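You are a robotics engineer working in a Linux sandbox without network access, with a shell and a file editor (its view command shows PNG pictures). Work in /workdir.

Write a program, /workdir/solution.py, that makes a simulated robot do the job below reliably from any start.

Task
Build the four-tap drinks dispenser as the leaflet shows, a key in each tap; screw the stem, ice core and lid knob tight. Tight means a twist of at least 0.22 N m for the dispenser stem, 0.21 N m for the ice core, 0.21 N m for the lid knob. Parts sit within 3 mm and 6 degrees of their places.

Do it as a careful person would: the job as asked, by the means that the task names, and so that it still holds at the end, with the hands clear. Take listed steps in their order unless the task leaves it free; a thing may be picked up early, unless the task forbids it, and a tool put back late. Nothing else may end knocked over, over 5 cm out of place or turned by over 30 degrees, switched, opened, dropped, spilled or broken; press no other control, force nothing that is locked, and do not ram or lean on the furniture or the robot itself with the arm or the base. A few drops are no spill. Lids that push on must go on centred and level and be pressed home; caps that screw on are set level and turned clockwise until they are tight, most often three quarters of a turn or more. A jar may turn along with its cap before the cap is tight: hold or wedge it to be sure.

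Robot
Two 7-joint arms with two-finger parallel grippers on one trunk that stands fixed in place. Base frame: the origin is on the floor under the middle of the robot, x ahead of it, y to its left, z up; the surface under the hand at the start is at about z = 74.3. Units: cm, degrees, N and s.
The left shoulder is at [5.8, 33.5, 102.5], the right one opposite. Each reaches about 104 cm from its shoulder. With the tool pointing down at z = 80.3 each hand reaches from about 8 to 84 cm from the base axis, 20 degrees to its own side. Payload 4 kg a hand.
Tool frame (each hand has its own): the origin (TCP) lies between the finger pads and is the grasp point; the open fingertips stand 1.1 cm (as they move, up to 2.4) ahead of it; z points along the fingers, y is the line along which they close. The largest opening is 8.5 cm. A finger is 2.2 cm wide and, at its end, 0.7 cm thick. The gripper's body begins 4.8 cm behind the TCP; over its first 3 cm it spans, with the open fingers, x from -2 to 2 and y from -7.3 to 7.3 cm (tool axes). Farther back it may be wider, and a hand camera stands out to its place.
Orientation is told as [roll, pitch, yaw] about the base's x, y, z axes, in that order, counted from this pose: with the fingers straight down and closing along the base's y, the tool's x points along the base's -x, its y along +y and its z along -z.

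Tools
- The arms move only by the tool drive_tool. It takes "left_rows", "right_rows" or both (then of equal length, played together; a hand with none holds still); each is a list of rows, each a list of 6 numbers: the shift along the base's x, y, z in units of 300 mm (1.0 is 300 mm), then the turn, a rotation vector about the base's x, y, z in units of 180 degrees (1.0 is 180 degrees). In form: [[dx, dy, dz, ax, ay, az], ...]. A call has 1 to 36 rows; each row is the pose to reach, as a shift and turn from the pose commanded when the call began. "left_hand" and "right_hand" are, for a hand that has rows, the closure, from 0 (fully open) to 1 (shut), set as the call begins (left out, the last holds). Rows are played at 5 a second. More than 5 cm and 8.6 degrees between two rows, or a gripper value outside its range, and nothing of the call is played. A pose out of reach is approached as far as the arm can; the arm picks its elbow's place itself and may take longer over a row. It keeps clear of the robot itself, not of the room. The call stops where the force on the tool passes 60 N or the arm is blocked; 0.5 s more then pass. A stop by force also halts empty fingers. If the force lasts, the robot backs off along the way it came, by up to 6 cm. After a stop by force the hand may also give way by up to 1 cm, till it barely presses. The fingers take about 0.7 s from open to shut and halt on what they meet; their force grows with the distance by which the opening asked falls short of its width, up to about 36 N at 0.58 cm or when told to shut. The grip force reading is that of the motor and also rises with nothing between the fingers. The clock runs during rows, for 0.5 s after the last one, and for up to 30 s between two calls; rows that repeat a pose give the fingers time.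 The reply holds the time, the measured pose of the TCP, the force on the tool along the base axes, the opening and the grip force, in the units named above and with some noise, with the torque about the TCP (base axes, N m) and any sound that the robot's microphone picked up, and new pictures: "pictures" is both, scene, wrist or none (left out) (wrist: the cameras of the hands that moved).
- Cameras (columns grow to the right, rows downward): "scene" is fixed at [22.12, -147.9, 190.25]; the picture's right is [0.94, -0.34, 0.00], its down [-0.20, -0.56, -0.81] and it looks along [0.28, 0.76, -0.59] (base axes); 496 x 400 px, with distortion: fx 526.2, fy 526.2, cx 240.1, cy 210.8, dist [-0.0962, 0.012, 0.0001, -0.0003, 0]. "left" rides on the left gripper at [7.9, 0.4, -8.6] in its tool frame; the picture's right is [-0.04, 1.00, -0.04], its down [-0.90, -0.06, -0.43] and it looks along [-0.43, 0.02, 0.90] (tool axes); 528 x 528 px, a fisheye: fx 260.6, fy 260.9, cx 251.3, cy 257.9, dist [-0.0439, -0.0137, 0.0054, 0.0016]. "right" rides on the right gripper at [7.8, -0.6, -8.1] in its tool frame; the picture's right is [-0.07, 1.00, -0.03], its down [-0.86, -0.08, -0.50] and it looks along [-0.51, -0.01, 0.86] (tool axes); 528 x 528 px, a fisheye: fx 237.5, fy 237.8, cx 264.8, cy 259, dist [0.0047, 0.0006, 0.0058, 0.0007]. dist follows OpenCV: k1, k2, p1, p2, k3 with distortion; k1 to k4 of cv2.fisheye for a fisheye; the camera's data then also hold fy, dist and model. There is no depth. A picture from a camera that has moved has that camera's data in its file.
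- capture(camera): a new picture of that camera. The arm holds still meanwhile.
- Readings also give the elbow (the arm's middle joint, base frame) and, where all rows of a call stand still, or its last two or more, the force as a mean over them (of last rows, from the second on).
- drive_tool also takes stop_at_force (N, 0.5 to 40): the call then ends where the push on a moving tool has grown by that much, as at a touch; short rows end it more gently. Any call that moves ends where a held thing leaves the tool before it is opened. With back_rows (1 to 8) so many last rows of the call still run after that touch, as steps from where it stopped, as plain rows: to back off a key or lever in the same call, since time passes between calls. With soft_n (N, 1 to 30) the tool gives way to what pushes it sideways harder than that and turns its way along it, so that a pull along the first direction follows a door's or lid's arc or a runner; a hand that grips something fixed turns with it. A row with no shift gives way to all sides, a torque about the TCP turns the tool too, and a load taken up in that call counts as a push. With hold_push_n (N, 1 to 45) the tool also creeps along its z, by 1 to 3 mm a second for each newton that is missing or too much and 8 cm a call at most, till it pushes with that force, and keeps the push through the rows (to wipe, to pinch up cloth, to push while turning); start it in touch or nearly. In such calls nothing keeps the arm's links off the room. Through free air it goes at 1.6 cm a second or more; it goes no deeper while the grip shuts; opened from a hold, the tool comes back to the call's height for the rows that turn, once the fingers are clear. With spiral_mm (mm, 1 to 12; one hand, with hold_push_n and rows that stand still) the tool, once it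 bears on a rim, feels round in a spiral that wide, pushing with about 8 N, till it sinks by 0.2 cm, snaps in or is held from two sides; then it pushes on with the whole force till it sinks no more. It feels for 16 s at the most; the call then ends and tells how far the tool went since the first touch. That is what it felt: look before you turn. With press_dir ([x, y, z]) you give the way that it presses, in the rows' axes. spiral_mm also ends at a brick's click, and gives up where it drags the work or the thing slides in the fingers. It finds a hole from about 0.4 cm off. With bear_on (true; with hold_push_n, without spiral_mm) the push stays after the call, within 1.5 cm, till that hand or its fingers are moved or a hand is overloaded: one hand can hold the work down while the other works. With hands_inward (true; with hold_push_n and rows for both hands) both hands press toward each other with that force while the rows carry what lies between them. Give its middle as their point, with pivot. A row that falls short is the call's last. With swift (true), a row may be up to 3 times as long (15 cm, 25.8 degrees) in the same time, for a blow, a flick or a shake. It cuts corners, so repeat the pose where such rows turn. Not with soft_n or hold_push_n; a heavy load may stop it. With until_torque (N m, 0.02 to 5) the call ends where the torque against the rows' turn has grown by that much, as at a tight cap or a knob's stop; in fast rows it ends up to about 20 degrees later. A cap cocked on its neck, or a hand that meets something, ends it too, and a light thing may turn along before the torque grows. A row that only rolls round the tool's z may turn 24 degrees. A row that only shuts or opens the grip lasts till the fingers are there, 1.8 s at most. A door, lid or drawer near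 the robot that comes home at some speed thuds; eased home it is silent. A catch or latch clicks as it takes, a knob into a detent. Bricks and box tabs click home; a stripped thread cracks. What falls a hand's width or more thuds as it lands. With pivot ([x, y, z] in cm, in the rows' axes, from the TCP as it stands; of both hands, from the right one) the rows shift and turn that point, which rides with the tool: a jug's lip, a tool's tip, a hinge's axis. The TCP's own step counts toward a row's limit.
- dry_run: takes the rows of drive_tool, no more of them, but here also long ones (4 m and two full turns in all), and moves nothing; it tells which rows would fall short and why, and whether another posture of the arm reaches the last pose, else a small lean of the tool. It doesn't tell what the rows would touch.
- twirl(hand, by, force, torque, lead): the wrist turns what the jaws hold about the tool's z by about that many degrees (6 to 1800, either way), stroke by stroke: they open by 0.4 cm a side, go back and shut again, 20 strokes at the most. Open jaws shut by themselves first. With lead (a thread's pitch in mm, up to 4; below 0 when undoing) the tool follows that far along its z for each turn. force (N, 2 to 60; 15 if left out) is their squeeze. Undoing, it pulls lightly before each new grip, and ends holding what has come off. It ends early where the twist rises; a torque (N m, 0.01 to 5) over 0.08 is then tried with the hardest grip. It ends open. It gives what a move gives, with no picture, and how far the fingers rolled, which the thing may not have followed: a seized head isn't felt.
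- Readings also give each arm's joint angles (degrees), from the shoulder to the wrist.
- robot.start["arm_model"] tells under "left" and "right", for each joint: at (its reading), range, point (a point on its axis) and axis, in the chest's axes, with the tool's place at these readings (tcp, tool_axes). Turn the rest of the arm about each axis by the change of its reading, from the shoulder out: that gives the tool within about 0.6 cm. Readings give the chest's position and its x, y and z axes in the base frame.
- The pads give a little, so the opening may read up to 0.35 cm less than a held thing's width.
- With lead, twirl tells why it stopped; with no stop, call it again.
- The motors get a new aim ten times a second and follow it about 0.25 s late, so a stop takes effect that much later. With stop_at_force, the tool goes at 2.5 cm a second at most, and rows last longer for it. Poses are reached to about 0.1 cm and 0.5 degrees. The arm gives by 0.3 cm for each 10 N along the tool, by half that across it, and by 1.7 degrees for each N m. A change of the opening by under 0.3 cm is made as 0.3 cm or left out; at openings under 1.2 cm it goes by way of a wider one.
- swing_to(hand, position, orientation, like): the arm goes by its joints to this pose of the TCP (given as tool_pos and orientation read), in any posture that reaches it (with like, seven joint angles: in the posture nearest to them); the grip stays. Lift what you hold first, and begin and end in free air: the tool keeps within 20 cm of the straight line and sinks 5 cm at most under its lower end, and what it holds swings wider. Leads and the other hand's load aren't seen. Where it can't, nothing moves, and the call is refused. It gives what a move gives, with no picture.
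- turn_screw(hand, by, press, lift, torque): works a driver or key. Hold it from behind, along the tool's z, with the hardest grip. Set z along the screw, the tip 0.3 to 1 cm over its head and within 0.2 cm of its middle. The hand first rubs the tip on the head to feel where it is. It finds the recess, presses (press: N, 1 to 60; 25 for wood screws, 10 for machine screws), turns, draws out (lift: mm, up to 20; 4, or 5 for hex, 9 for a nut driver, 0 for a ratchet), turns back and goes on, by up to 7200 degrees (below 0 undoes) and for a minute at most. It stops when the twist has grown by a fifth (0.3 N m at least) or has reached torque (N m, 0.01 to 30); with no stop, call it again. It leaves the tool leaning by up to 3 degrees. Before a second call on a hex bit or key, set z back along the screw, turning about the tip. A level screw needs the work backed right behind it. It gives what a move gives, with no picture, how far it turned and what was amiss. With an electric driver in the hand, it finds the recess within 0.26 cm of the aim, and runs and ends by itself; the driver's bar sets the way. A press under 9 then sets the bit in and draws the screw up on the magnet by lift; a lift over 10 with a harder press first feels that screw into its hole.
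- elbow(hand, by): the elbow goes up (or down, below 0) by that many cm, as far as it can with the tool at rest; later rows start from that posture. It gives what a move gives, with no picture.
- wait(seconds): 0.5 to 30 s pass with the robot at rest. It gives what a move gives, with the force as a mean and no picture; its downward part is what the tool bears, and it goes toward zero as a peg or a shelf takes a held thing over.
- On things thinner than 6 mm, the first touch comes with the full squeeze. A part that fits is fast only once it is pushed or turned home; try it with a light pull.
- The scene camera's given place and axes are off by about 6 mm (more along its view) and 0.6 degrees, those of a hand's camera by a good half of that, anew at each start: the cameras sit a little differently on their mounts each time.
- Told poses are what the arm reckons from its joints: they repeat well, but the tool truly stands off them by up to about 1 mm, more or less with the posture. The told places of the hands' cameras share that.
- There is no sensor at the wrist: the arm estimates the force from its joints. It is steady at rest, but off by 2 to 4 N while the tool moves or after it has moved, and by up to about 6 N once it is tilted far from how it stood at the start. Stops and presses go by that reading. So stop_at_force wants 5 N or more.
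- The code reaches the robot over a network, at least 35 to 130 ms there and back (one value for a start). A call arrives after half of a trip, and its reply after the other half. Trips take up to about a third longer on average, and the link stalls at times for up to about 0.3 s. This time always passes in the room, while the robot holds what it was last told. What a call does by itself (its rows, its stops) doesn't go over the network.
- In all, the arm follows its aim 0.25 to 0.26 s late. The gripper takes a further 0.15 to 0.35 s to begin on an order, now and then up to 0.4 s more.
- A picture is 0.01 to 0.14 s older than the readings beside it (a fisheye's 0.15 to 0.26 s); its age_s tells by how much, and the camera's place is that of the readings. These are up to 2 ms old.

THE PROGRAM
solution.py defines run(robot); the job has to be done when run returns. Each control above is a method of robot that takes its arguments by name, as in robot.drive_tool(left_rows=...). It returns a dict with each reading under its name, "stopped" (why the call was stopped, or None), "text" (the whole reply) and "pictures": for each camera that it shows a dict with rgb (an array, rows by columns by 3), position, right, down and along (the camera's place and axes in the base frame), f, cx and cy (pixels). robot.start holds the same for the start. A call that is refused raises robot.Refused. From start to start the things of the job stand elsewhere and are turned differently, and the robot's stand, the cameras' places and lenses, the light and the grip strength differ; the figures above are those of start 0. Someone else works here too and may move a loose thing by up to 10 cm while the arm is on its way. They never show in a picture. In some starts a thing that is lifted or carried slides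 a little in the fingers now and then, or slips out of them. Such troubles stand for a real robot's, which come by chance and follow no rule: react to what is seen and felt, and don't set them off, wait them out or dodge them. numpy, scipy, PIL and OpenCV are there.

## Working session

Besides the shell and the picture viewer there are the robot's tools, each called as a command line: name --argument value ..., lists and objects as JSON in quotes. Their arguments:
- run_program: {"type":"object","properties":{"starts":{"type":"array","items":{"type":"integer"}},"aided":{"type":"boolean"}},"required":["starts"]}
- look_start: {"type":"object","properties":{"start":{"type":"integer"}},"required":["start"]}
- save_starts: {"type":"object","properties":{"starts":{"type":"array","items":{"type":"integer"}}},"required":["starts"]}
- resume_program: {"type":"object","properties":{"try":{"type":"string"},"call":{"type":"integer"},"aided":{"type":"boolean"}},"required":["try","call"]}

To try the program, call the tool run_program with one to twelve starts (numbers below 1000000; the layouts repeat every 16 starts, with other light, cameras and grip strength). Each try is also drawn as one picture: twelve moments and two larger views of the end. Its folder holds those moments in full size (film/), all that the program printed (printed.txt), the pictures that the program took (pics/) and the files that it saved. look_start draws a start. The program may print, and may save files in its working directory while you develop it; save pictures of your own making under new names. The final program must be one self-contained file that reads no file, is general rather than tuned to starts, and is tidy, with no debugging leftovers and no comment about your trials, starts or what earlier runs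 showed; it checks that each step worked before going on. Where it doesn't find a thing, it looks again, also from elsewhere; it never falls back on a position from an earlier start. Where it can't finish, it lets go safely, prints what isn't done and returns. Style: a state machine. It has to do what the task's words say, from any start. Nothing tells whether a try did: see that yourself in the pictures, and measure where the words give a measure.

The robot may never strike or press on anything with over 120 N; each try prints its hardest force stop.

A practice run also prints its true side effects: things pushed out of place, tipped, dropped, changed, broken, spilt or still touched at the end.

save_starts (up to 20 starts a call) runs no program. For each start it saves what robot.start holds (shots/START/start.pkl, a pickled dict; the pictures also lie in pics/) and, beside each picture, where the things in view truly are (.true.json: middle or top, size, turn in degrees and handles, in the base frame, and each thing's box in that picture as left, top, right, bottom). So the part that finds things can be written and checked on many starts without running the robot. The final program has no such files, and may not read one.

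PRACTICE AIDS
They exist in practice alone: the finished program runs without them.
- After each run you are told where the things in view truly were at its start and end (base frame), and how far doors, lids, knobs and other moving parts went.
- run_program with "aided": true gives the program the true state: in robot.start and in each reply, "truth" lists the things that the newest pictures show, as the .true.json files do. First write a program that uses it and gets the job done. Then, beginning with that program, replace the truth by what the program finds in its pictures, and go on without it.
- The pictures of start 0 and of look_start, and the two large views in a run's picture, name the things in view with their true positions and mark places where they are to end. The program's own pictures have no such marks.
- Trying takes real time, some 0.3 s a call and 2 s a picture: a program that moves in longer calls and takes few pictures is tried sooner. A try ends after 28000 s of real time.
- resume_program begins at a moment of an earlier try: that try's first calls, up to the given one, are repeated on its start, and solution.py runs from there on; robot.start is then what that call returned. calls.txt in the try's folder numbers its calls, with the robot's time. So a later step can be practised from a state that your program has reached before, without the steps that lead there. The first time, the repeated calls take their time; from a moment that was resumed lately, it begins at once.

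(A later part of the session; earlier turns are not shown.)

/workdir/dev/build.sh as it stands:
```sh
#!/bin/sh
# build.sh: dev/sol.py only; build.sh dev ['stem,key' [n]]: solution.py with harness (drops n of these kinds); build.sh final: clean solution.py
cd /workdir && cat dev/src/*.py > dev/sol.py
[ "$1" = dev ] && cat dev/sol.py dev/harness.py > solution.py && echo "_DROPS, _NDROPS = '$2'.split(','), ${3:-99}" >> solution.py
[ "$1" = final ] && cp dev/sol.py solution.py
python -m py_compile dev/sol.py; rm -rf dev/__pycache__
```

```bash
cd /workdir/dev; ./build.sh final; cat src/50_find.py
```

```text
# ---------------------------------------------------------------- finding things

MAP_LOW, MAP_HIGH, MAP_STEP = np.array([30.0, -96.0]), np.array([118.0, 80.0]), 0.16
PLACES = level_grid(MAP_LOW, MAP_HIGH, 2 * MAP_STEP, 0)
CELLS, LAYER = 320, 0.6
ROUGH_TABLE_HEIGHT = 74.3
LEAST_MATCH = 0.22
ROAMING = 10.0


def find_grid(views, z):
    """The drip grid, known by its crowd of dots."""
    dots = np.vstack([bright_dots(view, np.r_[view.eye[:2], z + DOT_HEIGHT], 22) for view in views])
    if len(dots) < 30:
        return None
    middle = dots[cKDTree(dots).query_ball_point(dots, 7.5, return_length=True).argmax()]
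    crowd = dots[np.linalg.norm(dots - middle, axis=1) < 11]
    middle = np.percentile(crowd, (4, 96), axis=0).mean(0)
    grid = Thing("drip grid", frame(middle - DOT_HEIGHT * UP), 1.0)
    readings = [reading for view in best_views(grid, views, 4) if (reading := read_dots(view, grid, 2.5))]
    return max(readings, key=lambda reading: len(reading[1]))[0] if readings else None


def outline_spectra(guess):
    """The Fourier transforms of a thing's level edges as seen from above, by their layer."""
    points, tangents = guess.shape.edges(guess.local(guess.middle + [0.1, 0.1, 200]))
    points, tangents = guess.point(points), tangents @ guess.pose[:3, :3].T
    across = (tangents[:, 0] - 1j * tangents[:, 1]) ** 2 / len(points)
    index = np.round((points - guess.middle)[:, :2] / MAP_STEP).astype(int)
    layers, spectra = np.round(points[:, 2] / LAYER).astype(int), {}
    for layer in np.unique(layers):
        outline = np.zeros((CELLS, CELLS), np.complex64)
        np.add.at(outline, tuple(index[layers == layer].T), across[layers == layer])
        spectra[layer] = fft.fft2(outline).conj()
    return spectra


class Overhead(dict):
    """The Fourier transforms of a view's edges on level layers round the point under the camera."""

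    def __init__(self, view, z):
        super().__init__()
        corner = np.round((view.eye[:2] - MAP_LOW) / (2 * MAP_STEP)).astype(int) - CELLS // 4
        corner = np.clip(corner, 0, np.array(PLACES.shape[:2]) - CELLS // 2)
        low = PLACES[tuple(corner)]
        self.view, self.window = view, tuple(slice(c, c + CELLS // 2) for c in corner)
        self.plane = level_grid(low, low + (CELLS - 0.5) * MAP_STEP, MAP_STEP, 0)
        ground = self.plane[::2, ::2] + z * UP
        clear = ndimage.uniform_filter(sample(view.clear_mask, view.project(ground)), 25)
        self.weight = clear ** 4 * np.exp(-((ground - view.eye)[..., :2] ** 2).sum(-1) / 17 ** 2)

    def __missing__(self, layer):
        view, pixels = self.view, self.view.project(self.plane + layer * LAYER * UP)
        directions = edge_directions(sample(view.smooth, pixels), view.grain)[1]
        self[layer] = fft.fft2((directions[..., 0] + 1j * directions[..., 1]) * sample(view.clear_mask, pixels))
        return self[layer]

    def votes(self, outline):
        """How well an outline shows at each place of the window."""
        response = fft.ifft2(sum(self[layer] * outline[layer] for layer in outline)).real
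        return self.weight * cv2.dilate(response, np.ones((5, 5)))[::2, ::2]


def candidates(guesses, views, allowed, count, ways=1):
    """Guesses moved to the allowed places where their outlines show best, with so many of them to a place."""
    overheads, peaks, found = [Overhead(view, guesses[0].floor) for view in views], [], []
    weights = np.full(allowed.shape, 0.15, np.float32)
    for overhead in overheads:
        weights[overhead.window] += overhead.weight
    for guess in guesses:
        outline, score = outline_spectra(guess), np.zeros_like(weights)
        for overhead in overheads:
            score[overhead.window] += overhead.votes(outline)
        score = cv2.blur(score / weights, (3, 3)) * allowed
        high = (score == cv2.dilate(score, np.ones((9, 9)))) & (score > 0.02)
        peaks += sorted(zip(score[high], PLACES[high], [guess] * high.sum()), key=lambda peak: -peak[0])[:count]
    for _, spot, guess in sorted(peaks, key=lambda peak: -peak[0]):
        if len(found) < count and sum(np.linalg.norm((other.middle - spot)[:2]) < 2 for other in found) < ways:
            found.append(guess.resting(spot + guess.floor * UP))
    return found


def off_colour(thing, view):
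    """From 0 to 2: how unlike the thing's colour the picture is where its main solid should be."""
    skin = thing.shape.solids[0].skin()
    inner = thing.point(0.7 * skin + 0.15 * (skin.min(0) + skin.max(0)))
    tint = np.median(tints(sample(view.smooth, view.project(inner))), axis=0)
    return min(2.0, float((((tint - thing.shape.tint) / [0.25, 0.35, 0.6]) ** 2).sum()))


def unhidden(thing, views, others):
    """The share of a thing's edges in the views that the other things do not hide."""
    return sum(len(thing.edges(view, others)[0]) / (len(thing.edges(view)[0]) + 1) for view in views) / len(views)


def confirm(thing, views, others=()):
    """The thing where its nearest views place it, each on its own, rated by edges and colour."""
    views = best_views(thing, views, 4)
    if not views:
        return thing.moved(thing.pose)
    fits = [settle(thing, [view], 1.0, others) for view in views]
    found = thing.moved(frame(np.median([fit.at for fit in fits], axis=0), best(fits).pose[:3, :3]))
    found.match = (sum(fit.match for fit in fits) / (len(fits) + 0.2)
                   - 0.1 * np.median([off_colour(fit, view) for fit, view in zip(fits, views)]))
    return found


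def key_in(seat, size, views, others):
    """The key that the views show at a seat, turned as it is; None if they show the tap's bore better."""
    guesses = [Thing("key", pose, size) for pose in yawed(seat, 6)[:30]]
    key = refine(search(guesses, views, shifts_within(0.2, 0.07), others)[0], views, np.array([0.1, 0.1, 0, 0, 0, 5]), others)
    bore = settle(Thing("tap", shifted(seat, -TAP_FLOOR * size * UP), size), views, 0.2)
    return key if key.match > max(bore.match, LEAST_MATCH) else None


def standing(kind, z, size):
    """A kind of thing standing on a level, turned in every way that makes a difference."""
    shape = SHAPES[kind]
    yaws = np.arange(0, 360 / shape.folds, shape.turns) if shape.folds else [0]
    return [Thing(kind, frame(z * UP, turn(UP * yaw)), size) for yaw in yaws]


def tumbled(kind, z, size):
    """The ways in which a kind of thing may have come to rest on a level, or on something low that stands there."""
    shape, guesses = SHAPES[kind], []
    for rise in (0, 1.5, 3.0):
        guesses += standing(kind, z + rise, size)
    for angle in shape.leans:
        count = 1 + int(min(5 * (shape.radius + shape.height), 60) * math.sin(math.radians(angle)))
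        spins = np.arange(0, 90, 7.5) if shape.folds > 2 else [0]
        for yaw, spin in product(np.linspace(0, 360, count, endpoint=False), spins):
            thing = Thing(kind, frame(rotation=turn(UP * yaw) @ turn([angle, 0, 0]) @ turn(UP * spin)), size)
            guesses += [thing.resting((z + rise) * UP) for rise in ((0, 1.5, 3.0) if shape.radius < 2.5 else (0,))]
    return guesses


class Table:
    """The table's top, known by its colour, and the leaflet that stands on it."""
    STEP, LEAFLET_AREA, LEAFLET_HEIGHT = 0.5, 100.0, 28.0

    def __init__(self, views, grid):
        self.z = grid.at[2]
        self.ground = level_grid(MAP_LOW, MAP_HIGH, self.STEP, self.z)
        middle = (np.abs(self.ground[..., 0] - grid.at[0]) < 12) & (np.abs(self.ground[..., 1]) < 35)
        votes, total = 0, 0.004
        for side in {view.side for view in views}:
            seen = [self._seen_in(view) for view in views if view.side == side]
            usual = np.median(np.vstack([tint[middle & (weight > 0.1)] for tint, weight in seen]), axis=0)
            for tint, weight in seen:
                votes += weight * (np.linalg.norm((tint - usual) * [1, 1, 0.15], axis=-1) < 0.11)
                total += weight
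        self.bare = (votes / total).astype(np.float32)
        labels, _ = ndimage.label(ndimage.binary_opening(self.bare > 0.5, iterations=3))
        top = (labels == np.bincount(labels[middle & (labels > 0)]).argmax()).astype(np.uint8)
        cv2.fillConvexPoly(top, cv2.convexHull(cv2.findNonZero(top)), 1)
        self.margins = ndimage.distance_transform_edt(np.pad(top, 1))[1:-1, 1:-1].astype(np.float32) * self.STEP

    def _seen_in(self, view):
        pixels = view.project(self.ground)
        return (tints(sample(cv2.blur(view.rgb, (3, 3)), pixels)),
                (sample(view.clear_mask, pixels) > 0.99) * unit(view.eye - self.ground)[..., 2] ** 6)

    def margin(self, points):
        """How far inside the table's edge the points lie."""
        return sample(self.margins, ((points[..., :2] - MAP_LOW) / self.STEP)[..., ::-1])

    def leaflet(self, things):
        """Pillars around whatever covers much of the table and is none of the things."""
        known = np.vstack([thing.pillars() for thing in things])
        covered = (self.bare < 0.3) & (self.margins > 0) & (room_at(self.ground, known) > 1.5)
        labels, _ = ndimage.label(ndimage.binary_opening(covered, iterations=4))
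        large = (labels > 0) & (np.bincount(labels.ravel())[labels] * self.STEP ** 2 > self.LEAFLET_AREA)
        points = self.ground[::6, ::6][ndimage.binary_erosion(large, iterations=3)[::6, ::6]]
        return points[:, [0, 1, 2, 2]] * [1, 1, 0, 1] + [0, 0, 2.5, self.LEAFLET_HEIGHT]


class Scene:
    """What stands where: loose parts, the parts built so far, and the things to leave alone."""
    LARGE = ("foot", "drip pan", "tap ring", "globe", "strainer", "lid", "key block")
    SMALL = ("stem", "ice core", "knob", "seal")

    def __init__(self, views, mounts):
        grid = find_grid(views, ROUGH_TABLE_HEIGHT)
        if grid is None:
            raise Setback("the drip grid was not found")
        grid = Thing(grid.kind, shifted(grid.pose, (ROUGH_TABLE_HEIGHT - grid.at[2]) * UP), 1.0)
        self.size, self.loose, self.built, self.fixtures, self.lost = 1.0, [grid], [], [], []
        self._calibrate(views, mounts)
        self.table, self.leaflet = Table(views, grid), np.zeros((0, 4))
        self._discover(self.LARGE, views, 3)
        self.leaflet = self.table.leaflet(self.things)
        for _ in range(2):
            self._calibrate(views, mounts)
        self.table.z = grid.at[2]
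        self._discover(self.SMALL, views, 8)
        self._find_keys(views)
        if (seal := self.named("seal")) and seal.at[2] > self.table.z + 0.5:
            self.fixtures.append(Thing("seal rest", frame([*seal.at[:2], self.table.z]), self.size))

    def _calibrate(self, views, mounts):
        sightings = [(thing, view, *marks) for thing in self.loose for view in views
                     if thing.shape.tint != GLASS and (marks := read_marks(view, thing))]
        self.size = calibrate(sightings, mounts, self.size)
        for thing in self.things:
            thing.size = self.size
            thing.pose = shifted(thing.pose, (self.loose[0].at[2] - thing.at[2]) * UP)

    def _discover(self, kinds, views, tries):
        """Add a standing thing of each of these kinds, where nothing else stands."""
        allowed, found = (self.table.margin(PLACES) > 1) & (room_at(PLACES, self.pillars()) > 0.8), []
        for kind in kinds:
            rises = [0, SHAPES["seal rest"].height] if kind == "seal" else [0]
            guesses = [guess for rise in rises for guess in standing(kind, self.table.z + rise * self.size, self.size)]
            found += [confirm(guess, views) for guess in candidates(guesses, views, allowed, tries)]
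        self._adopt([thing for thing in found if thing.match > LEAST_MATCH])

    def _adopt(self, found):
        """Add the best find of each kind, unless a better one of another kind has its place."""
        added = []
        for thing in sorted(found, key=lambda thing: -thing.match - 0.02 * thing.shape.radius):
            if all(other.kind != thing.kind and room_at(thing.middle, other.pillars()) > 1 for other in added):
                added.append(thing)
                (self.fixtures if thing.shape.tint == WOOD else self.loose).append(thing)

    def _find_keys(self, views):
        """Add the keys that stand in the key block."""
        block = self.named("key block")
        if block is None or not best_views(block, views, 1):
            return
        block.pose = settle(block, best_views(block, views, 4), 0.8).pose
        for slot in KEY_SLOTS:
            guesses = [key.moved(shifted(key.pose, block.point(slot))) for key in standing("key", 0, self.size)]
            showing = best_views(guesses[0], views, 4) or views
            key = settle(search(guesses, showing, shifts_within(0.3, 0.1), [block])[0], showing, 0.1, [block])
            if key.certain and "key" in self.missing:
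                self.loose.append(key)

    @property
    def things(self):
        return self.built + self.loose + self.fixtures

    @property
    def missing(self):
        """The kinds of which fewer things are known than the job has."""
        needed = Counter([part.kind for part in LEAFLET] + ["key block"])
        return set(needed - Counter(thing.kind for thing in self.things))

    @property
    def key_seats(self):
        """The poses of keys that stand crosswise in the taps."""
        ring = self.named("tap ring")
        return [frame([*ring.point(tap[:3, 3])[:2], ring.at[2] + TAP_FLOOR * self.size],
                      turn(UP * bearing((ring.pose @ tap)[:3, 1]))) for tap in TAPS]

    def askew(self, limit):
        """The built keys that are more than so many degrees from crosswise, each with its seat."""
        return [(key, seat) for key in self.built if key.kind == "key" for seat in self.key_seats
                if apart(key.pose, seat) < 1 and abs(key.pose[:3, 0] @ seat[:3, 1]) > math.radians(limit)]

    def named(self, kind):
        return next((thing for thing in self.things if thing.kind == kind), None)

    def waiting(self, kind):
        return [thing for thing in self.loose if thing.kind == kind]

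    def pillars(self, without=(), roaming=0.0):
        """Pillars around everything; those of loose parts wider by as much as someone may have moved them."""
        return np.vstack([self.leaflet] + [thing.pillars() + [0, 0, roaming * (thing in self.loose), 0]
                                           for thing in self.things if thing not in without]
                         + [thing.pillars() + [0, 0, ROAMING, 0] for thing in self.lost if roaming])

    def near(self, thing):
        """The things that may hide some of a thing."""
        return [other for other in self.things if other is not thing and (rise := other.top[2] - thing.floor) > 0.2
                and np.linalg.norm((thing.middle - other.middle)[:2]) < thing.radius + other.radius + rise]

    def build(self, thing):
        self.loose.remove(thing)
        self.built.append(thing)

    def with_built(self, thing, pose):
        """The scene as it would be with a loose part built in at a pose."""
        scene = copy(self)
        scene.loose, scene.built = [other for other in self.loose if other is not thing], self.built + [thing.moved(pose)]
        return scene

    def lose(self, thing):
        """Note that a thing is no longer where it was. A key at the block casts doubt on all that stands there."""
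        doubtful, block = [thing], self.named("key block")
        if thing.kind == "key" and block and room_at(thing.middle, block.pillars()) < 1:
            doubtful = [block] + [key for key in self.waiting("key") if room_at(key.middle, block.pillars()) < 1]
        self.lost += doubtful
        for things in (self.built, self.loose, self.fixtures):
            things[:] = [other for other in things if other not in doubtful]

    def review(self, views, without=()):
        """Lose the loose parts that these views should show well, and do not."""
        for thing in [thing for thing in self.loose if thing.kind != "key" and thing not in without]:
            good = [view for view in best_views(thing, views, 3) if unit(view.eye - thing.middle)[2] > 0.6
                    and unhidden(thing, [view], self.near(thing)) > 0.7]
            if good and max(settle(thing, [view], 0.6, self.near(thing)).match for view in good) < LEAST_MATCH:
                self.lose(thing)

    def review_keys(self, views):
        """See how the tap ring is turned now, which of its taps have a key, and how these are turned."""
        ring, hiding = self.named("tap ring"), [thing for thing in self.built if thing.kind != "key"]
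        guesses = [ring.moved(pose) for pose in yawed(ring.pose, 1)[:90]]
        ring.pose = settle(search(guesses, views, shifts_within(0.2, 0.1), hiding)[0], views, 0.1, hiding).pose
        self.built, self.lost = list(hiding), [thing for thing in self.lost if thing.kind != "key"]
        for seat in self.key_seats:
            if key := key_in(seat, self.size, views, hiding):
                self.built.append(key)
            else:
                self.lost.append(Thing("key", frame([*seat[:2, 3], self.table.z]), self.size))

    def strays(self, kind, views):
        """Rated fits of a kind of thing, however it has come to rest."""
        allowed, found = (self.table.margin(PLACES) > 1) & (room_at(PLACES, self.leaflet) > 0), []
        guesses = candidates(tumbled(kind, self.table.z, self.size), views, allowed, 18, ways=3)
        for guess in guesses + [thing for thing in self.lost if thing.kind == kind]:
            if len(showing := best_views(guess, views, 3)) > 1:
                thing = locate(guess, showing, self.near(guess))
                thing.match *= min(1.0, unhidden(thing, showing, self.near(guess)) / 0.6)
                thing.match -= 0.1 * np.median([off_colour(thing, view) for view in showing])
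                if lean(thing.pose) < (4 if thing.at[2] < self.table.z + 0.35 else 1.5):
                    thing.pose = uprighted(thing.pose, thing.middle)
                if (rise := thing.floor - self.table.z) > -0.6:
                    thing.pose = shifted(thing.pose, -rise * (rise < (0.8 if kind == "globe" else 0.35)) * UP)
                    found.append(thing)
        known = [other.middle for other in self.things if other.kind == kind]
        return [thing for thing in found if all(np.linalg.norm(thing.middle - middle) > 2 for middle in known)]

    def regain(self, views):
        """Add the missing things that these views show."""
        if "key block" in self.missing:
            self._discover(["key block"], views, 3)
            self._find_keys(views)
        self._adopt([thing for kind in sorted(self.missing - {"key block"})
                     for thing in self.strays(kind, views) if thing.certain])
```

```bash
cd /workdir/dev; cat src/70_plan.py
```

```text
# ---------------------------------------------------------------- the leaflet

@dataclass(frozen=True)
class Part:
    """How a kind of part is held and where it goes, at the nominal size."""
    kind: str
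    seat: float          # its bottom over the table once it is in place
    entry: float         # its bottom over the table where it can first catch on the way down
    support: str         # the built part by which it is aimed
    width: float         # what the fingers close on
    tips: float          # how far over its bottom the fingertips stay
    tilt: float = 45.0   # how far the hand may be tilted as it sets the part in
    rim: float = 0.0     # the radius at which it is pinched by its wall
    waist: tuple = ()    # when it lies: how far along it is taken, and its width there
    twist: float = 0.0   # N m to which it is screwed
    weight: float = 3.0  # N
    rub: int = 0         # after so many misses it is rubbed round where it catches, till it sinks
    offers: int = 8      # after so many misses it is put back and taken anew
    slack: float = 0.85  # a touch nearer to its seat than this means that it has gone in
    stop: float = -0.6   # how far over its seat the hand stops at the latest; it drops the rest of the way
    play: tuple = (0, 0, 1.3, 0, 15, 0)   # how it can slide and swing in the fingers


NEVER = 99
LEAFLET = [
    Part("foot", 0.0, 1.0, "", 2.26, 1.75, weight=14.8, rub=NEVER),
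    Part("drip pan", 1.55, 5.4, "foot", 0.45, 0.38, tilt=38, rim=8.15, rub=NEVER, play=(0, 0, 0, 8, 8, 8)),
    Part("drip grid", 1.85, 5.4, "foot", 3.6, 1.3),
    Part("stem", 4.07, 5.4, "foot", 3.39, 5.7, tilt=0, waist=(4.1, 3.0), twist=0.22),
    Part("tap ring", 9.6, 13.85, "stem", 4.82, 1.8),
    *[Part("key", 11.5, 13.2, "tap ring", 0.75, 2.15, tilt=30, waist=(2.85, 2.44), rub=NEVER, slack=1.35,
           play=(0,) * 6)] * 4,
    Part("seal", 13.2, 15.65, "tap ring", 4.52, 0.03, tilt=20, rub=4, slack=0.7, stop=0.3),
    Part("globe", 13.7, 15.65, "stem", 0.69, 5.6, tilt=50, rim=4.6, rub=NEVER, play=(0, 0, 1.3, 0, 8, 8)),
    Part("ice core", 14.2, 15.65, "stem", 3.03, 6.2, tilt=0, waist=(5.0, 3.0), twist=0.21),
    Part("strainer", 14.2, 26.1, "ice core", 4.11, 0.45, tilt=0, rub=NEVER, slack=6.35, stop=4.9),
    Part("lid", 21.23, 26.1, "ice core", 2.64, 2.55, offers=2, slack=0.18),
    Part("knob", 24.97, 26.1, "ice core", 3.0, 1.0, tilt=0, waist=(2.15, 3.0), twist=0.21),
]
PARTS = {part.kind: part for part in LEAFLET}


# ---------------------------------------------------------------- planning

TILTS = (0, 10, 20, 30, 38, 45, 50)
SIDE_GRIPS = [(1.2, 0), (0.4, 0), (0.4, 25), (0.4, -25)]   # how far past a lying part's axis, and how far round it
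END_GRIP_TILTS = (-20, -10, 0, 45)                         # for a key that has to go in beside the globe
OPENING, NARROW_OPENING, NUDGE_GAP = 1.8, 0.8, 0.7
UNWORKABLE = 1000.0


@dataclass
class Transfer:
    """One arm's carrying of one part, to its seat or to a spot on the table."""
    arm: Arm
    thing: Thing
    width: float
    opening: float            # how much wider than the part the fingers come down
    grip: np.ndarray          # the tool's pose in the part's frame
    to_seat: bool
    cost: float
    goal: np.ndarray = None   # the part's pose when it is set down
    drawn: bool = False       # it is slid along the table

    @property
    def works(self):
        return self.cost < UNWORKABLE


def cheapest(moves):
    return min(moves, key=lambda move: move.cost)


def lies(thing):
    return bool(PARTS[thing.kind].waist) and lean(thing.pose) > 45


def pinch(point, width, yaw, tilt, across):
    """The tool's pose with its fingertips down at a point's level, and the point so far off their middle."""
    rise = (1.1 - abs(across)) * abs(math.sin(math.radians(tilt)))
    return frame(point + rise * UP, tool_axes(yaw, tilt)) @ frame([across, 0, -fingertip(width)])


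def grips(thing, most_tilt):
    """The ways to hold a thing: its width there, an array of like tool poses in its frame, and a cost."""
    part, size, folds = PARTS[thing.kind], thing.size, thing.shape.folds
    if lies(thing):
        point, width = thing.point(part.waist[0] * UP), part.waist[1] * size
        for (depth, roll), tilt, side in product(SIDE_GRIPS[:1 if folds else None], range(-50, 51, 10), (90, -90)):
            tips = point - min(depth, point[2] - thing.floor - 0.1) * UP
            pose = pinch(tips, width, bearing(thing.pose[:3, 0]) + side, tilt, np.clip(tilt / 40, -1.1, 1.1))
            pose = turned(pose, roll * thing.pose[:3, 2], point)
            yield width, np.linalg.inv(thing.pose) @ pose[None], (depth < 1) * (4 + abs(tilt) / 5)
        return
    tilts = {sign * tilt for tilt in TILTS for sign in (1, -1 if lean(thing.pose) > 4 else 1) if tilt <= most_tilt}
    for tilt, side in product(sorted(tilts), (1, -1) if part.rim else (0,)):
        grip = pinch(size * np.array([0, side * part.rim, part.tips]), size * part.width, 45 * (folds == 4), tilt,
                     0 if part.rim else np.clip(tilt / 45, -0.55, 0.55))
        yield size * part.width, yawed(grip, 360 / (folds or 24), np.zeros(3)), 0
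    for tilt in END_GRIP_TILTS if thing.kind == "key" else ():
        width = size * part.waist[1]
        yield width, yawed(pinch(size * part.tips * UP, width, 90, tilt, 0.55), 180, np.zeros(3)), 40


def excess(value, start, scale):
    """A cost that is 0 up to start, and 1 at a distance of scale beyond it."""
    return np.maximum((value - start) / scale, 0) ** 2


def strain(arm, poses, lift, weight, balls, pillars, floor):
    """What it costs the arm to stand at each of the poses, over a floor, and to rise from there."""
    burden = arm.burden(poses, weight)
    lowest = (poses[:, 2, :3] @ balls[:, :3].T + poses[:, 2, 3:] - balls[:, 3] - 0.8 * (balls[:, 2] < -4)).min(1)
    cost = excess(burden, EASY_BURDEN, 1.5) + 1.5 * (1 + poses[:, 2, 2])
    cost += UNWORKABLE * ((burden > FULL_BURDEN) | (lowest < floor - 0.1) | (poses[:, 2, 2] > -0.42))
    for rise in (lift, 0):
        reach, forearm, bend, roll = arm.posture(frame(rise * UP) @ poses)
        cost += excess(reach, 66, 4) + excess(reach, 42, -6) + excess(bend, 35, -15) + excess(bend, 95, 12)
        cost += 0.3 * (roll / 100) ** 2 + excess(np.abs(roll), 115, 20)
        cost += UNWORKABLE * ((reach > FULL_REACH) | (bend < 12) | (bend > 110) | (np.abs(roll) > ROLL_LIMIT))
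    pillars = pillars - [0, 0, 0, 2] * (pillars[:, 3:] < floor + 0.3)
    for n in np.nonzero(cost < UNWORKABLE)[0]:
        limb = [np.r_[-WRIST_BACK * UP - k * forearm[n] @ poses[n, :3, :3], 5.0] for k in (7, 14, 21)]
        room = clearance(poses[n:n + 1], np.vstack([balls, limb]), pillars)[0]
        cost[n] += excess(room, 1.6, -0.7) + UNWORKABLE * (room < 0.2)
    return cost


class Planner:
    """Chooses the building site, and for each part an arm, a grip and, if need be, a stop on the way."""

    def __init__(self, scene, arms):
        self.scene, self.arms, self.site = scene, arms, None
        self.failed = []   # tool poses at which a grasp has come to nothing

    def seats(self, kind):
        """Where the next part of this kind may go."""
        scene, support = self.scene, self.scene.named(PARTS[kind].support)
        if kind == "key":
            return [seat for seat in scene.key_seats if all(apart(seat, thing.pose) > 2 for thing in scene.built)]
        return [frame([*(support.at if support else self.site)[:2], scene.table.z + PARTS[kind].seat * scene.size])]

    def goals(self, kind):
        """An array of the seats, each turned in every way that is allowed."""
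        return np.vstack([yawed(seat, 180 if kind == "key" else 15) for seat in self.seats(kind)])

    def seated(self, thing):
        """Whether a part sits in its seat."""
        return (lean(thing.pose) < (2.5 if thing.kind == "lid" else 4)
                and any(np.linalg.norm(thing.at - seat[:3, 3]) < 0.4 for seat in self.seats(thing.kind)))

    def transfer(self, thing, goals=None, to_seat=False, without=()):
        """The cheapest way to carry a thing in one go to one of some goals. Without goals, only to take hold of it."""
        scene, part, moves = self.scene, PARTS[thing.kind], []
        under = [other for other in scene.built if to_seat and LEAFLET.index(PARTS[other.kind]) <= LEAFLET.index(part)]
        beside = scene.pillars([thing, *without, *under])
        around = beside if to_seat and apart(thing.pose, goals[0]) < 1 else scene.pillars([thing, *without])
        lift = max([5.0] + [other.top[2] + 1 - goals[0, 2, 3] for other in under])
        weight = 0 if goals is None else part.weight * scene.size ** 3
        ways = grips(thing, part.tilt if to_seat else TILTS[-1])
        for arm, opening, (width, holds, extra) in product(self.arms, (OPENING, NARROW_OPENING), ways):
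            balls, starts = hand_balls(round(width + opening, 1)), thing.pose @ holds
            costs = strain(arm, starts, 5.0, weight, balls, around, thing.floor) + extra + 5 * (OPENING - opening)
            for pose in self.failed:
                costs += 4 * (np.linalg.norm((starts - pose) * [1, 1, 1, 0.2], axis=(1, 2)) < 1)
            move = Transfer(arm, thing, width, opening, holds[costs.argmin()], to_seat, costs.min())
            if goals is not None and move.works:
                costs = strain(arm, goals @ move.grip, lift, weight, balls, beside, scene.table.z)
                costs += np.abs(arm.posture(goals @ move.grip)[3] - arm.posture(thing.pose @ move.grip)[3]) / 150
                move.goal, move.cost = goals[costs.argmin()], move.cost + costs.min()
            moves.append(move)
        return cheapest(moves)

    def key_moves(self):
        """The moves of the cheapest way to share out the waiting keys among the empty taps."""
        seats = self.seats("key")
        moves = [[self.transfer(key, yawed(seat, 180), True) for seat in seats] for key in self.scene.waiting("key")]
        sharings = [[row[n] for row, n in zip(moves, order)] for order in permutations(range(len(seats)), len(moves))]
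        return min(sharings, key=lambda sharing: sum(move.cost for move in sharing))

    def to_seat(self, thing):
        """The cheapest way to a part's seat; for the tap ring, with what the keys will cost then."""
        if thing.kind != "tap ring":
            return self.transfer(thing, self.goals(thing.kind), True)
        seat = self.seats(thing.kind)[0]
        moves = [self.transfer(thing, yawed(turned(seat, UP * yaw), 90), True) for yaw in range(0, 90, 15)]
        for move in moves:
            if move.works:
                later = Planner(self.scene.with_built(thing, move.goal), self.arms)
                move.cost += sum(min(key.cost, 60) for key in later.key_moves()) / 4
        return cheapest(moves)

    def overreach(self, arm, kind, points, height, tilt):
        """Roughly, the wrist's distance beyond easy reach with a part's bottom at a height over the points."""
        part = PARTS[kind]
        sine, cosine = math.sin(math.radians(tilt)), math.cos(math.radians(tilt))
        length = WRIST_BACK + fingertip(part.width)
        level = np.linalg.norm(points[..., :2] - arm.shoulder[:2], axis=-1) - length * sine * (0.7 if SHAPES[kind].folds else 1)
        rise = self.scene.table.z + (height + part.tips) * self.scene.size + length * cosine - arm.shoulder[2]
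        return np.hypot(level, rise) - EASY_REACH

    def best_site(self):
        """The spot to build on: within reach for every step, and with few parts to clear out of the way."""
        scene, foot = self.scene, self.scene.named("foot")
        spots = np.vstack([foot.at, level_grid((42, -62), (76, 62), 1.0, scene.table.z).reshape(-1, 3)])
        cost = 0.01 * np.linalg.norm(spots - foot.at, axis=1) + 0.5 * (np.arange(len(spots)) > 0)
        cost += excess(scene.table.margin(spots), 9.5, -2) ** 2 + excess(room_at(spots, scene.leaflet), 16, -2)
        for thing in scene.fixtures + [thing for thing in scene.loose if thing is not foot]:
            room = room_at(spots, thing.pillars()) / scene.size
            if thing.kind in ("key block", "seal rest", "key"):
                cost += excess(room, {"key block": 10.2, "seal rest": 8.8, "key": 13.5}[thing.kind], -1.3) ** 2
            else:
                cost += np.minimum(excess(room, self.room_needed(thing) + 2, -2), 1.2)
        top = 0
        for part in dict.fromkeys(LEAFLET):
            thing, ways = scene.named(part.kind), []
            for arm in self.arms:
                relay = thing is not None and self.overreach(arm, part.kind, thing.at, 5, part.tilt) > 1.5
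                beyond = self.overreach(arm, part.kind, spots, top + 1, part.tilt) + TAP_RADIUS * (part.kind == "key")
                ways.append(excess(beyond, -1, 3) ** 2 + relay * (UNWORKABLE if part.kind == "key" else 1.2))
            cost += np.min(ways, axis=0)
            top = max(top, part.seat + SHAPES[part.kind].height)
        return spots[cost.argmin()]

    @staticmethod
    def room_needed(thing):
        """How far from the dispenser's axis a waiting part has to keep."""
        return {"drip pan": 7.7, "drip grid": 9.4, "stem": 9.6, "seal": 9.6}.get(thing.kind, 10.4)

    def in_the_way(self, thing):
        """Whether a waiting part stands too near the site, or has fallen over or onto something."""
        return thing.kind != "key" and (
            room_at(self.site, thing.pillars()) < self.room_needed(thing) * thing.size or lean(thing.pose) > 4
            or (thing.floor > self.scene.table.z + 0.3 and thing.kind != "seal"))

    def set_aside(self, thing, onward=False, lying=False):
        """Stand a thing on a free spot, or lay it there crosswise to the arm.

        With onward, the spot is one from which it can then be taken to its seat.
        """
        scene, site, part = self.scene, self.site, PARTS[thing.kind]
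        model = thing.moved(frame(rotation=turn([thing.shape.leans[0] if lying else 0, 0, 0])))
        spots = level_grid((42, -70), (86, 70), 1.5, scene.table.z).reshape(-1, 3)
        arm = min(self.arms, key=lambda arm: np.linalg.norm(site - arm.shoulder))
        distance = np.linalg.norm(spots - thing.at, axis=1)
        room, margin = room_at(spots, scene.pillars([thing])), scene.table.margin(spots)
        cost = 0.03 * distance + excess(distance, 6, -2) + excess(margin, model.radius + 5, -2)
        cost += excess(room, max(model.radius + 3, 8), -2.5) ** 2
        cost += excess(np.linalg.norm(spots - site, axis=1), 15 + model.radius, -2)
        cost += excess(self.overreach(arm, part.kind, spots, 5, 0 if lying else part.tilt / 2), -3, 3)
        cost += UNWORKABLE * ((np.minimum(room, margin) < model.radius + 1) | (not self.transfer(thing).works))
        moves = []
        while cost.min() < UNWORKABLE and len(moves) < 25 and not any(move.cost < 5 + len(moves) for move in moves):
            spot = spots[cost.argmin()]
            goals = yawed(model.resting(spot).pose, 15, spot)
            move = self.transfer(thing, goals[np.abs(goals[:, :3, 2] @ heading(bearing(spot - arm.shoulder))) < 0.4])
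            if onward and move.works:
                move.cost += self.transfer(thing.moved(move.goal), self.goals(thing.kind), True, [thing]).cost
            move.cost += cost.min()
            moves.append(move)
            cost[np.linalg.norm(spots - spot, axis=1) < 6] = UNWORKABLE
        if moves and cheapest(moves).works:
            return cheapest(moves)
        return self.set_aside(thing, lying=True) if lies(thing) and not lying else None

    def neighbours(self, thing):
        """The parts near a thing that can be set aside."""
        return [other for other in self.scene.loose
                if other is not thing and other.kind != "key" and apart(other.pose, thing.pose) < 22]

    def unblock(self, thing, seats=None):
        """Carry off a neighbour that keeps the hand from a thing, or from a grip that suits one of some seats."""
        def works(*without):
            return self.transfer(thing, seats, seats is not None, without).works

        others = self.neighbours(thing)
        if works() or not works(*others):
            return None
        others.sort(key=lambda other: (not works(other), apart(other.pose, thing.pose)))
        return next(filter(None, map(self.set_aside, others)), None)

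    def draw_nearer(self, thing):
        """Slide a thing toward the shoulder that cannot lift it from so far, or first clear its way."""
        move, radius = self.transfer(thing), thing.radius + 0.8
        if not move.works:
            return None
        inward, pillars = bearing(move.arm.shoulder - thing.at), self.scene.pillars([thing])
        way = max((thing.at + np.outer([1.5, 3], heading(inward + angle)) for angle in (0, -25, 25, -50, 50)),
                  key=lambda points: min(room_at(points, pillars).min(), radius))
        if room_at(way, pillars).min() >= radius:
            return replace(move, goal=frame(way[-1], thing.pose[:3, :3]), drawn=True)
        others = [other for other in self.neighbours(thing) if room_at(way, other.pillars()).min() < radius]
        return next(filter(None, map(self.set_aside, others)), None)

    def next_key(self):
        """The next move that brings a key nearer to a tap."""
        moves = self.key_moves()
        move = min(moves, key=lambda move: (not move.works, np.linalg.norm((move.thing.at - self.site)[:2])))
        if move.works:
            return move
        return self.unblock(move.thing, self.goals("key")) or self.set_aside(move.thing, onward=True)

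    def nudges(self, askew):
        """For each askew key within reach: an arm, and the poses through which the sides of its fingers square it.

        They first brush past the blade's outer end, then press on its face, and draw back.
        """
        nudges, scene = [], self.scene
        for key, seat in askew:
            face, inward = key.moved(seat).point([0, -0.33, 2.75]), seat[:3, 1]
            poses = np.array([turned(pinch(face, NUDGE_GAP, bearing(-side * inward), side * tilt, -1.1 * side),
                                     slant * inward, face)
                              for side, tilt, slant in product((1, -1), (-3, *TILTS), range(-24, 25, 8))])
            costs = np.array([strain(arm, poses, 5.0, 0, hand_balls(NUDGE_GAP), scene.pillars([key]), scene.table.z)
                              for arm in self.arms])
            if costs.min() < UNWORKABLE:
                arm, pose = self.arms[costs.min(1).argmin()], poses[costs.min(0).argmin()]
                aside = math.copysign(2.0, np.prod(key.pose[:3, 0] @ seat[:3, :2]))
                steps = [(aside, -0.55), (0, -0.55), (0, 0.2), (0, -1.0)]
                nudges.append((arm, [shifted(pose, seat[:3, :2] @ step) for step in steps]))
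        return nudges

    def advance(self, kind):
        """The next move that brings a waiting part of this kind nearer to its seat."""
        scene = self.scene
        if scene.built or self.site is None:
            self.site = scene.built[0].at if scene.built else self.best_site()
        for thing in sorted(scene.loose, key=lambda thing: -thing.top[2]):
            if thing.kind != kind and self.in_the_way(thing) and (move := self.set_aside(thing) or self.unblock(thing)):
                return move
        if kind == "key":
            return self.next_key()
        thing = scene.waiting(kind)[0]
        if lean(thing.pose) < 4 and (move := self.to_seat(thing)).works:
            return move
        return self.set_aside(thing, onward=True) or self.unblock(thing) or (self.draw_nearer(thing) if kind == "foot" else None)
```

```bash
cd /workdir/dev; cat harness.py; echo -----; cat resume.py; echo -----; cat x_lid.py; echo ----; cat t_jolt.py; echo ----; cat lab.py
```

```text
# ================================================================ practice harness (not part of the program)
import pickle, os, traceback, time as _time
_LOG = open('log.txt', 'w', buffering=1)
_NAMES = {'dispenser foot':'foot','tap key':'key','rubber seal':'seal','glass globe':'globe','strainer ring':'strainer','dispenser lid':'lid','dispenser stem':'stem','lid knob':'knob'}
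np.set_printoptions(precision=2, suppress=True, linewidth=200)
import builtins
def _log(*a): builtins.print(*a, file=_LOG)
def print(t):
    _log('PRINT', t)
    if t.startswith(('Not done', 'The disp')): builtins.print(t[:40])
_ST = dict(n=0, shots=0, b=None, state='', truth=None)
_call = Body.call
def call(self, control, **a):
    _ST['n'] += 1
    try: return _call(self, control, **a)
    finally:
        r = self.reply; h = a.get('hand') or ('right' if 'right_rows' in a else 'left')
        if r.get('pictures'): _ST['truth'] = r.get('truth')
        extra = {k: v for k, v in r.items() if not k.startswith(('left', 'right', 'chest', 'time_s', 'text', 'truth', 'pictures', 'stopped', 'stops so', 'arm_model'))}
        opts = {k: v for k, v in a.items() if not k.startswith(('left', 'right', 'pictures', 'hand', 'like', 'position', 'orientation'))}
        _log(f"   c{_ST['n']} t{r['time_s']} {h[0]} {len(a.get(h + '_rows', [])) or control} {opts or ''} {r[h + '_tool_pos']} {r[h + '_orientation']} F{r[h + '_ft_force']} T{r[h + '_ft_torque']} g{r[h + '_finger_gap']}/{r[h + '_grasp_force']} q{np.round(r[h + '_joint angles']).astype(int).tolist()} {r['stopped'] or ''} {extra or ''}".replace(', ', ' '))
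Body.call = call
_view = Arm.view
def view(self):
    b = _ST['b']; v = _view(self); v.number = _ST['shots']; _ST['shots'] += 1
    with open('shots.pk', 'ab') as f:
        pickle.dump(dict(side=self.side, picture=dict(self.body.reply['pictures'][self.side]), tool=self.pose, gap=self.gap, truth=self.body.reply.get('truth'), mount=self.mount.copy(), state=_ST['state'], call=_ST['n'],
                         kind=b.move.thing.kind if b.move else None, held=b.held, goal=b.move.goal if b.move else None, size=b.scene.size if b.scene else 1, z=b.scene.table.z if b.scene else 0,
                         things=[(t.kind, t.pose, 'b' if t in b.scene.built else 'l' if t in b.scene.loose else 'f', bool(b.move) and t is b.move.thing) for t in b.scene.things] if b.scene else []), f)
    return v
Arm.view = view
def _err(t):
    c = [x for x in _ST['truth'] or [] if _NAMES.get(x['name'], x['name']) == t.kind]
    if not c: return ''
    x = min(c, key=lambda x: np.linalg.norm(x['centre'] - t.middle))
    return f"err{t.middle - x['centre']} tilt {x['tilt']}"
_settle = settle
def settle(thing, views, *a, **k):
    r = _settle(thing, views, *a, **k)
    if _ST['state'] not in ('survey', 'find') and (not _ST.get('rev') or r.match < .3): _log(f"   fit v{[v.number for v in views]} {r.kind} m{r.match:.2f} d{r.at - thing.at} {_err(r)}")
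    return r
_review = Scene.review
def review(self, *a):
    _ST['rev'] = 1; _review(self, *a); _ST['rev'] = 0
Scene.review = review
_refit = refit_held
def refit_held(thing, view, *a):
    r = _refit(thing, view, *a); R = view.tool[:3, :3]
    _log(f"   hold v{view.number} {r.kind} m{match(thing, [view]):.2f} {_err(thing)}" + ('' if r is thing else f" SLID m{r.match:.2f} d{(r.middle - thing.middle) @ R} a{turn_vector(r.pose[:3, :3] @ thing.pose[:3, :3].T) @ R} {_err(r)}"))
    return r
def _wrap(name):
    f = getattr(Builder, name)
    def g(self):
        _ST['b'] = self; _ST['state'] = name; t0 = _time.process_time()
        try: r = f(self)
        except Exception as e:
            _log(f'!! {name} {self.step.kind}: {e!r}')
            if not isinstance(e, Setback): _log(traceback.format_exc())
            raise
        m = self.move
        if name == 'survey': _log('SURVEY', round(self.scene.size, 3), round(self.scene.table.z, 2), [a.mount for a in self.body.arms], ' '.join(f'{t.kind[-4:]} {t.match:.2f}' for t in self.scene.things))
        elif name == 'plan' and r is State.APPROACH: _log(f"PLAN {m.thing.kind} {m.arm.side} {m.thing.at} -> {'seat' if m.to_seat else 'spot'} {m.goal[:3, 3]} tilt {np.linalg.norm(yaw_and_tilt(m.grip)[1]):.0f} cost {m.cost:.1f}")
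        elif name in ('find', 'recover'): _log(f' {name.upper()} -> {r.name} cpu {_time.process_time() - t0:.0f}')
        return r
    setattr(Builder, name, g)
for _s in State:
    if hasattr(Builder, _s.name.lower()): _wrap(_s.name.lower())
_regain = Scene.regain
def regain(self, views):
    before = list(self.things); _regain(self, views)
    for t in self.things:
        if t not in before: _log(f" FOUND v{[v.number for v in views]} {t.kind} m{t.match:.2f} lean {lean(t.pose):.0f} rise {t.floor - self.table.z:.1f} {_err(t)}")
Scene.regain = regain
_play = Body.play
def play(self, paths, pictures='none', **o):
    b = _ST['b']
    if 'rng' not in _ST:
        _ST['rng'] = np.random.default_rng(int(np.asarray(self.robot.start['pictures']['scene']['rgb']).sum())); _ST['drops'] = list(_ST['rng'].permutation(_DROPS))[:_NDROPS]
    if _ST['state'] == 'aim' and b.move.thing.kind in _ST['drops'] and lean(b.origin) < 4 and len(paths[b.arm]) > 6:
        rng, arm, path = _ST['rng'], b.arm, paths[b.arm]; _ST['drops'].remove(b.move.thing.kind)
        k = int(rng.integers(2, min(9, len(path) - 2)))
        tip = turned(path[k], heading(rng.uniform(0, 360)) * rng.choice([0, 8, 20]))
        _play(self, {arm: path[:k + 1] + straight(path[k], tip)})
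        arm.ask_gap(b.move.width + 1.5)
        try: _play(self, {arm: [shifted(tip, (path[k + 1] - path[k])[:3, 3] * s) for s in (0.5, 1, 1.5)] + [shifted(tip, (path[k + 1] - path[k])[:3, 3] * 1.5)] * 3})
        except Slipped: pass
        _log(f'DROP {b.move.thing.kind} row {k} from {b.carried().at}')
        raise Slipped('dropped')
    return _play(self, paths, pictures, **o)
Body.play = play
_rk = Scene.review_keys
def review_keys(self, views):
    _ST['state'] = 'find'; _rk(self, views); _ST['state'] = 'inspect'; ring = self.named('tap ring'); T = _ST['truth'] or []
    r = [t for t in T if t['name'] == 'tap ring']
    _log(f" KEYS v{[v.number for v in views]} ring {wrap(bearing(ring.pose[:3, 0]) - r[0]['yaw'], 90) if r else 0:.1f}", *[f"{bearing(k.at - ring.at):.0f}:{wrap(bearing(k.pose[:3, 0]) - bearing(ring.pose[:3, 0]), 90):.1f}/" + ''.join(f"{wrap(t['yaw'] - r[0]['yaw'], 90):.0f}" for t in T if r and t['name'] == 'tap key' and np.linalg.norm(t['centre'] - k.middle) < 1) for k in self.built if k.kind == 'key'])
Scene.review_keys = review_keys
-----
"""resume.py run n [state] [drops]: solution.py that goes on from picture n of a run; prints the call to resume from"""
from lab import *
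import base64,zlib,subprocess
run=sys.argv[1].replace('_','_start'); n=int(sys.argv[2]); P=pk(run); s=P[n]; S=scene_at(run,n)
mounts={x['side']:x['mount'].tolist() for x in P}
things=[(k,p.tolist(),'b' if m and s['state']=='check' else w) for k,p,w,m in s['things']]
D=dict(things=things,size=float(s['size']),z=float(s['z']),margins=S.table.margins.round(1).tolist(),leaflet=S.leaflet.tolist(),mounts=mounts,side=s['side'])
subprocess.run(['./build.sh','dev']+sys.argv[4:])
open('/workdir/solution.py','a').write(f'''
import base64,zlib
def run(robot):
    D=pickle.loads(zlib.decompress(base64.b64decode({base64.b64encode(zlib.compress(pickle.dumps(D)))!r})))
    robot.start.setdefault('arm_model',{{s:{{'point':[0,[5.8,y,0]]}} for s,y in(('left',33.5),('right',-33.5))}})
    _ST['rng']=np.random.default_rng({np.random.randint(999)}); _ST['drops']=list(_DROPS)
    b=Builder(robot); S=b.scene=Scene.__new__(Scene); S.size=D['size']; S.lost=[]; S.leaflet=np.array(D['leaflet'])
    S.loose,S.built,S.fixtures=([Thing(k,np.array(p),S.size) for k,p,w in D['things'] if w==c] for c in 'lbf')
    S.table=Table.__new__(Table); S.table.z=D['z']; S.table.margins=np.array(D['margins'],np.float32)
    for a in b.body.arms:
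        a.mount[:]=D['mounts'][a.side]; a.ask_gap(a.gap)
        if a.side==D['side']: b.arm=a
    b.planner=Planner(S,b.body.arms); b.survey=lambda:State.{(sys.argv[3:] or ['PLAN'])[0]}
    b.run()
''')
print('resume from call',s['call'],s['state'],s['kind']); print(subprocess.run(f"grep -E '^ *{s['call']}\\b' /workdir/runs/{run}/calls.txt | cut -c1-150; grep -E ' c{s['call']} ' /workdir/runs/{run}/log.txt | cut -c1-60",shell=True,capture_output=True,text=True).stdout)
-----

_lower = Builder.lower
_TR = dict(n=0)
def lower(self):
    arm, move, part = self.arm, self.move, self.part
    if part.kind != 'lid' or not move.to_seat or _TR['n'] >= 9: return _lower(self)
    radius = (0, 0.15, 0.27)[_TR['n'] % 3]; _TR['n'] += 1; size = self.scene.size
    home = move.goal @ np.linalg.inv(self.held); R = turn(UP * bearing(arm.aim[:3, 0]))
    h = lambda: (arm.pose - home)[2, 3]
    arm.go(self.down_to(shifted(home, ((part.entry - part.seat) * size + 1.0) * UP)))
    for k, p in enumerate(PROBES):
        if k: arm.go([shifted(home, R[:, :2] @ p + (h() + 0.5) * UP)] * 3)
        miss = (move.goal[:3, 3] + R[:, :2] @ p - self.carried().at) * [1, 1, 0]
        arm.follow([shifted(arm.aim, miss - z * UP) for z in np.arange(0.1, h() - 0.9, 0.2)], stop_at_force=6)
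        if h() < 1.4: break
    a = h(); F0 = arm.read('ft_force')
    if a < 1.4:
        top = shifted(arm.aim, (0.75 - a) * UP)
        arm.follow([shifted(top, radius * min(1, (i + 1) / 4) * heading(60 * i) - 0.0135 * i * UP) for i in range(34)] + [shifted(top, -0.45 * UP)])
        b = h(); F = arm.read('ft_force') - F0
        arm.follow([shifted(arm.aim, -z * UP) for z in np.arange(0.05, 0.9, 0.1)], stop_at_force=5, pictures='wrist')
        T = self.body.reply.get('truth') or []; ring = [t['yaw'] for t in T if t['name'] == 'tap ring']
        _log(f"XL r{radius} probes {k} {b:.2f} F{F[2]:.0f} end {h():.2f} tilt {[t['tilt'] for t in T if t['name'] == 'dispenser lid']} keys {[int(wrap(t['yaw'] - ring[0], 90)) for t in T if t['name'] == 'tap key' and ring]}")
    else: _log(f'XL r{radius} no entry {a:.2f}')
    self.misses = 8; self.tries[self.progress] = 0
    raise Setback('trial')
Builder.lower = lower
----
from lab import *
import re
for d in sorted(glob.glob(f'/workdir/runs/{sys.argv[1]}_*')):
    run=os.path.basename(d)
    try: L=open(d+'/log.txt').read().split('\n'); P=pk(run)
    except Exception: continue
    i=[k for k,l in enumerate(L) if l.startswith('PLAN ice core') and 'seat' in l]
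    if not i: continue
    out=[]; prev=None
    for l in L[i[-1]+1:]:
        if 'KEYS' in l or l.startswith('PLAN'): break
        m=re.search(r'\[([^\]]*)\] \[([^\]]*)\] F\[([^\]]*)\] T\[([^\]]*)\].* (-?\d+)\]',l)
        if not m: continue
        if 'until_torque' in l: out.append(f"{abs(int(m[5])-int(prev[5]))}({float(m[1].split()[2])-float(prev[1].split()[2]):+.2f})")
        prev=m
    def keys(s):
        T=s['truth'] or []; r=[t for t in T if t['name']=='tap ring']
        if not r: return None
        return {int(round((bearing(np.subtract(t['centre'],r[0]['centre']))-r[0]['yaw'])/90))%4:round(float(wrap(t['yaw']-r[0]['yaw'],90))) for t in T if t['name']=='tap key' and t['centre'][2]>r[0]['centre'][2]}
    n=[k for k,s in enumerate(P) if s['kind']=='ice core' and s['state']=='check' and s['goal'][2,3]>s['z']+3]
    if not n: continue
    a=next((keys(s) for s in P[n[0]-1::-1] if keys(s)),{}); b=keys(P[n[0]]) or {}
    print(run[:3],run[9:],[b[k]-a.get(k,0) for k in b],' '.join(out[-int(sys.argv[2]) if len(sys.argv)>2 else -3:]))
----
import sys,pickle,glob,os; sys.path.insert(0,'/workdir/dev')
from sol import *
import sol
np.set_printoptions(precision=2,suppress=True,linewidth=200)
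def shots(run): return pickle.load(open(f'/workdir/runs/{run}/shots.pkl','rb'))
def view(s,mount=np.zeros(6)):
    if 'picture' in s: return View(s['picture'],s['side'],s['tool'],s['gap'],mount)
    h=s['cam']; r=s['read']
    return View(s,h,frame(r[h+'_tool_pos'],Rotation.from_euler('xyz',r[h+'_orientation'],degrees=True).as_matrix()@FINGERS_DOWN),r[h+'_finger_gap'],mount)
def show(ims,n,name='m'):
    ims=[np.clip(i,0,255).astype(np.uint8) for i in ims]; ims=[i if i.ndim==3 else np.dstack([i]*3) for i in ims]
    h=max(i.shape[0] for i in ims); w=max(i.shape[1] for i in ims)
    ims=[cv2.copyMakeBorder(i,0,h-i.shape[0],0,w-i.shape[1],0) for i in ims]
    while len(ims)%n: ims.append(np.zeros_like(ims[0]))
    cv2.imwrite(f'/workdir/pics/{name}.png',np.vstack([np.hstack(ims[i:i+n]) for i in range(0,len(ims),n)])[...,::-1])
NAMES={'dispenser foot':'foot','drip pan':'drip pan','drip grid':'drip grid','tap ring':'tap ring','tap key':'key','rubber seal':'seal','glass globe':'globe','strainer ring':'strainer','dispenser lid':'lid','dispenser stem':'stem','ice core':'ice core','lid knob':'knob','key block':'key block'}
from truth import truth
def true_size(s):
    T={t['name']:t for t in truth(s)}; T0={t['name']:t for t in truth(0)}
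    f=lambda T:sum(T[n]['size'][0] for n in('drip pan','drip grid','tap ring','dispenser foot','dispenser lid','glass globe'))+T['ice core']['size'][2]+T['dispenser stem']['size'][2]
    return f(T)/f(T0)
def true_things(tr,size):
    return [Thing(NAMES[t['name']],frame([*t['centre'][:2],t['foot_top_z'][0]],turn(UP*t['yaw'])),size) for t in tr if t['name'] in NAMES]
def overlay(v,things,px=440,others=(),pad=14):
    P=np.vstack([v.project(t.point(t.shape.skin)) for t in things[:1]]); lo=P.min(0)-pad; hi=P.max(0)+pad; w=(hi-lo).max(); lo=(lo+hi)/2-w/2; k=px/w
    im=cv2.warpAffine(v.rgb,np.array([[k,0,-lo[0]*k],[0,k,-lo[1]*k]]),(px,px),flags=cv2.INTER_CUBIC); im=np.clip(im,0,255).astype(np.uint8)
    for t,col in zip(things,[(255,0,255),(0,255,255),(255,0,0)]*9):
        for p in v.project(t.edges(v,[o for o in others if o is not t])[0]): cv2.circle(im,tuple(np.round((p-lo)*k*8).astype(int)),8,col,-1,cv2.LINE_AA,3)
    return im
def pk(run):
    out=[]; 
    with open(glob.glob(f'/workdir/runs/{run}/shots.pk')[0],'rb') as f:
        while True:
            try: out.append(pickle.load(f))
            except EOFError: return out
_shots=shots
def shots(run): return _shots(run) if os.path.exists(f'/workdir/runs/{run}/shots.pkl') else [s for s in pk(run) if s['state']=='survey']
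def pv(s): return view(s,s['mount'])
def mine(s):
    t=[Thing(k,p,s['size']) for k,p,w,m in s['things'] if m]
    if t and s['held'] is not None: t[0].pose=s['tool']@s['held']
    return t
class FakeRobot:
    start=pickle.load(open('/workdir/shots/0/start.pkl','rb'))
def scene_at(run,n):
    """the scene as believed at picture n of a run"""
    P=pk(run); s=P[n]; S=Scene.__new__(Scene); S.size=s['size']; S.lost=[]
    S.loose,S.built,S.fixtures=([Thing(k,p,s['size']) for k,p,w,m in s['things'] if w==c] for c in 'lbf')
    first=next(x for x in P if x['things']); T=[Thing(k,p,s['size']) for k,p,w,m in first['things']]
    S.table=Table([view(x,next(y['mount'] for y in P[::-1] if y['side']==x['side'])) for x in P if x['state']=='survey'],T[0]); S.table.z=s['z']; S.leaflet=S.table.leaflet(T)
    return S
```

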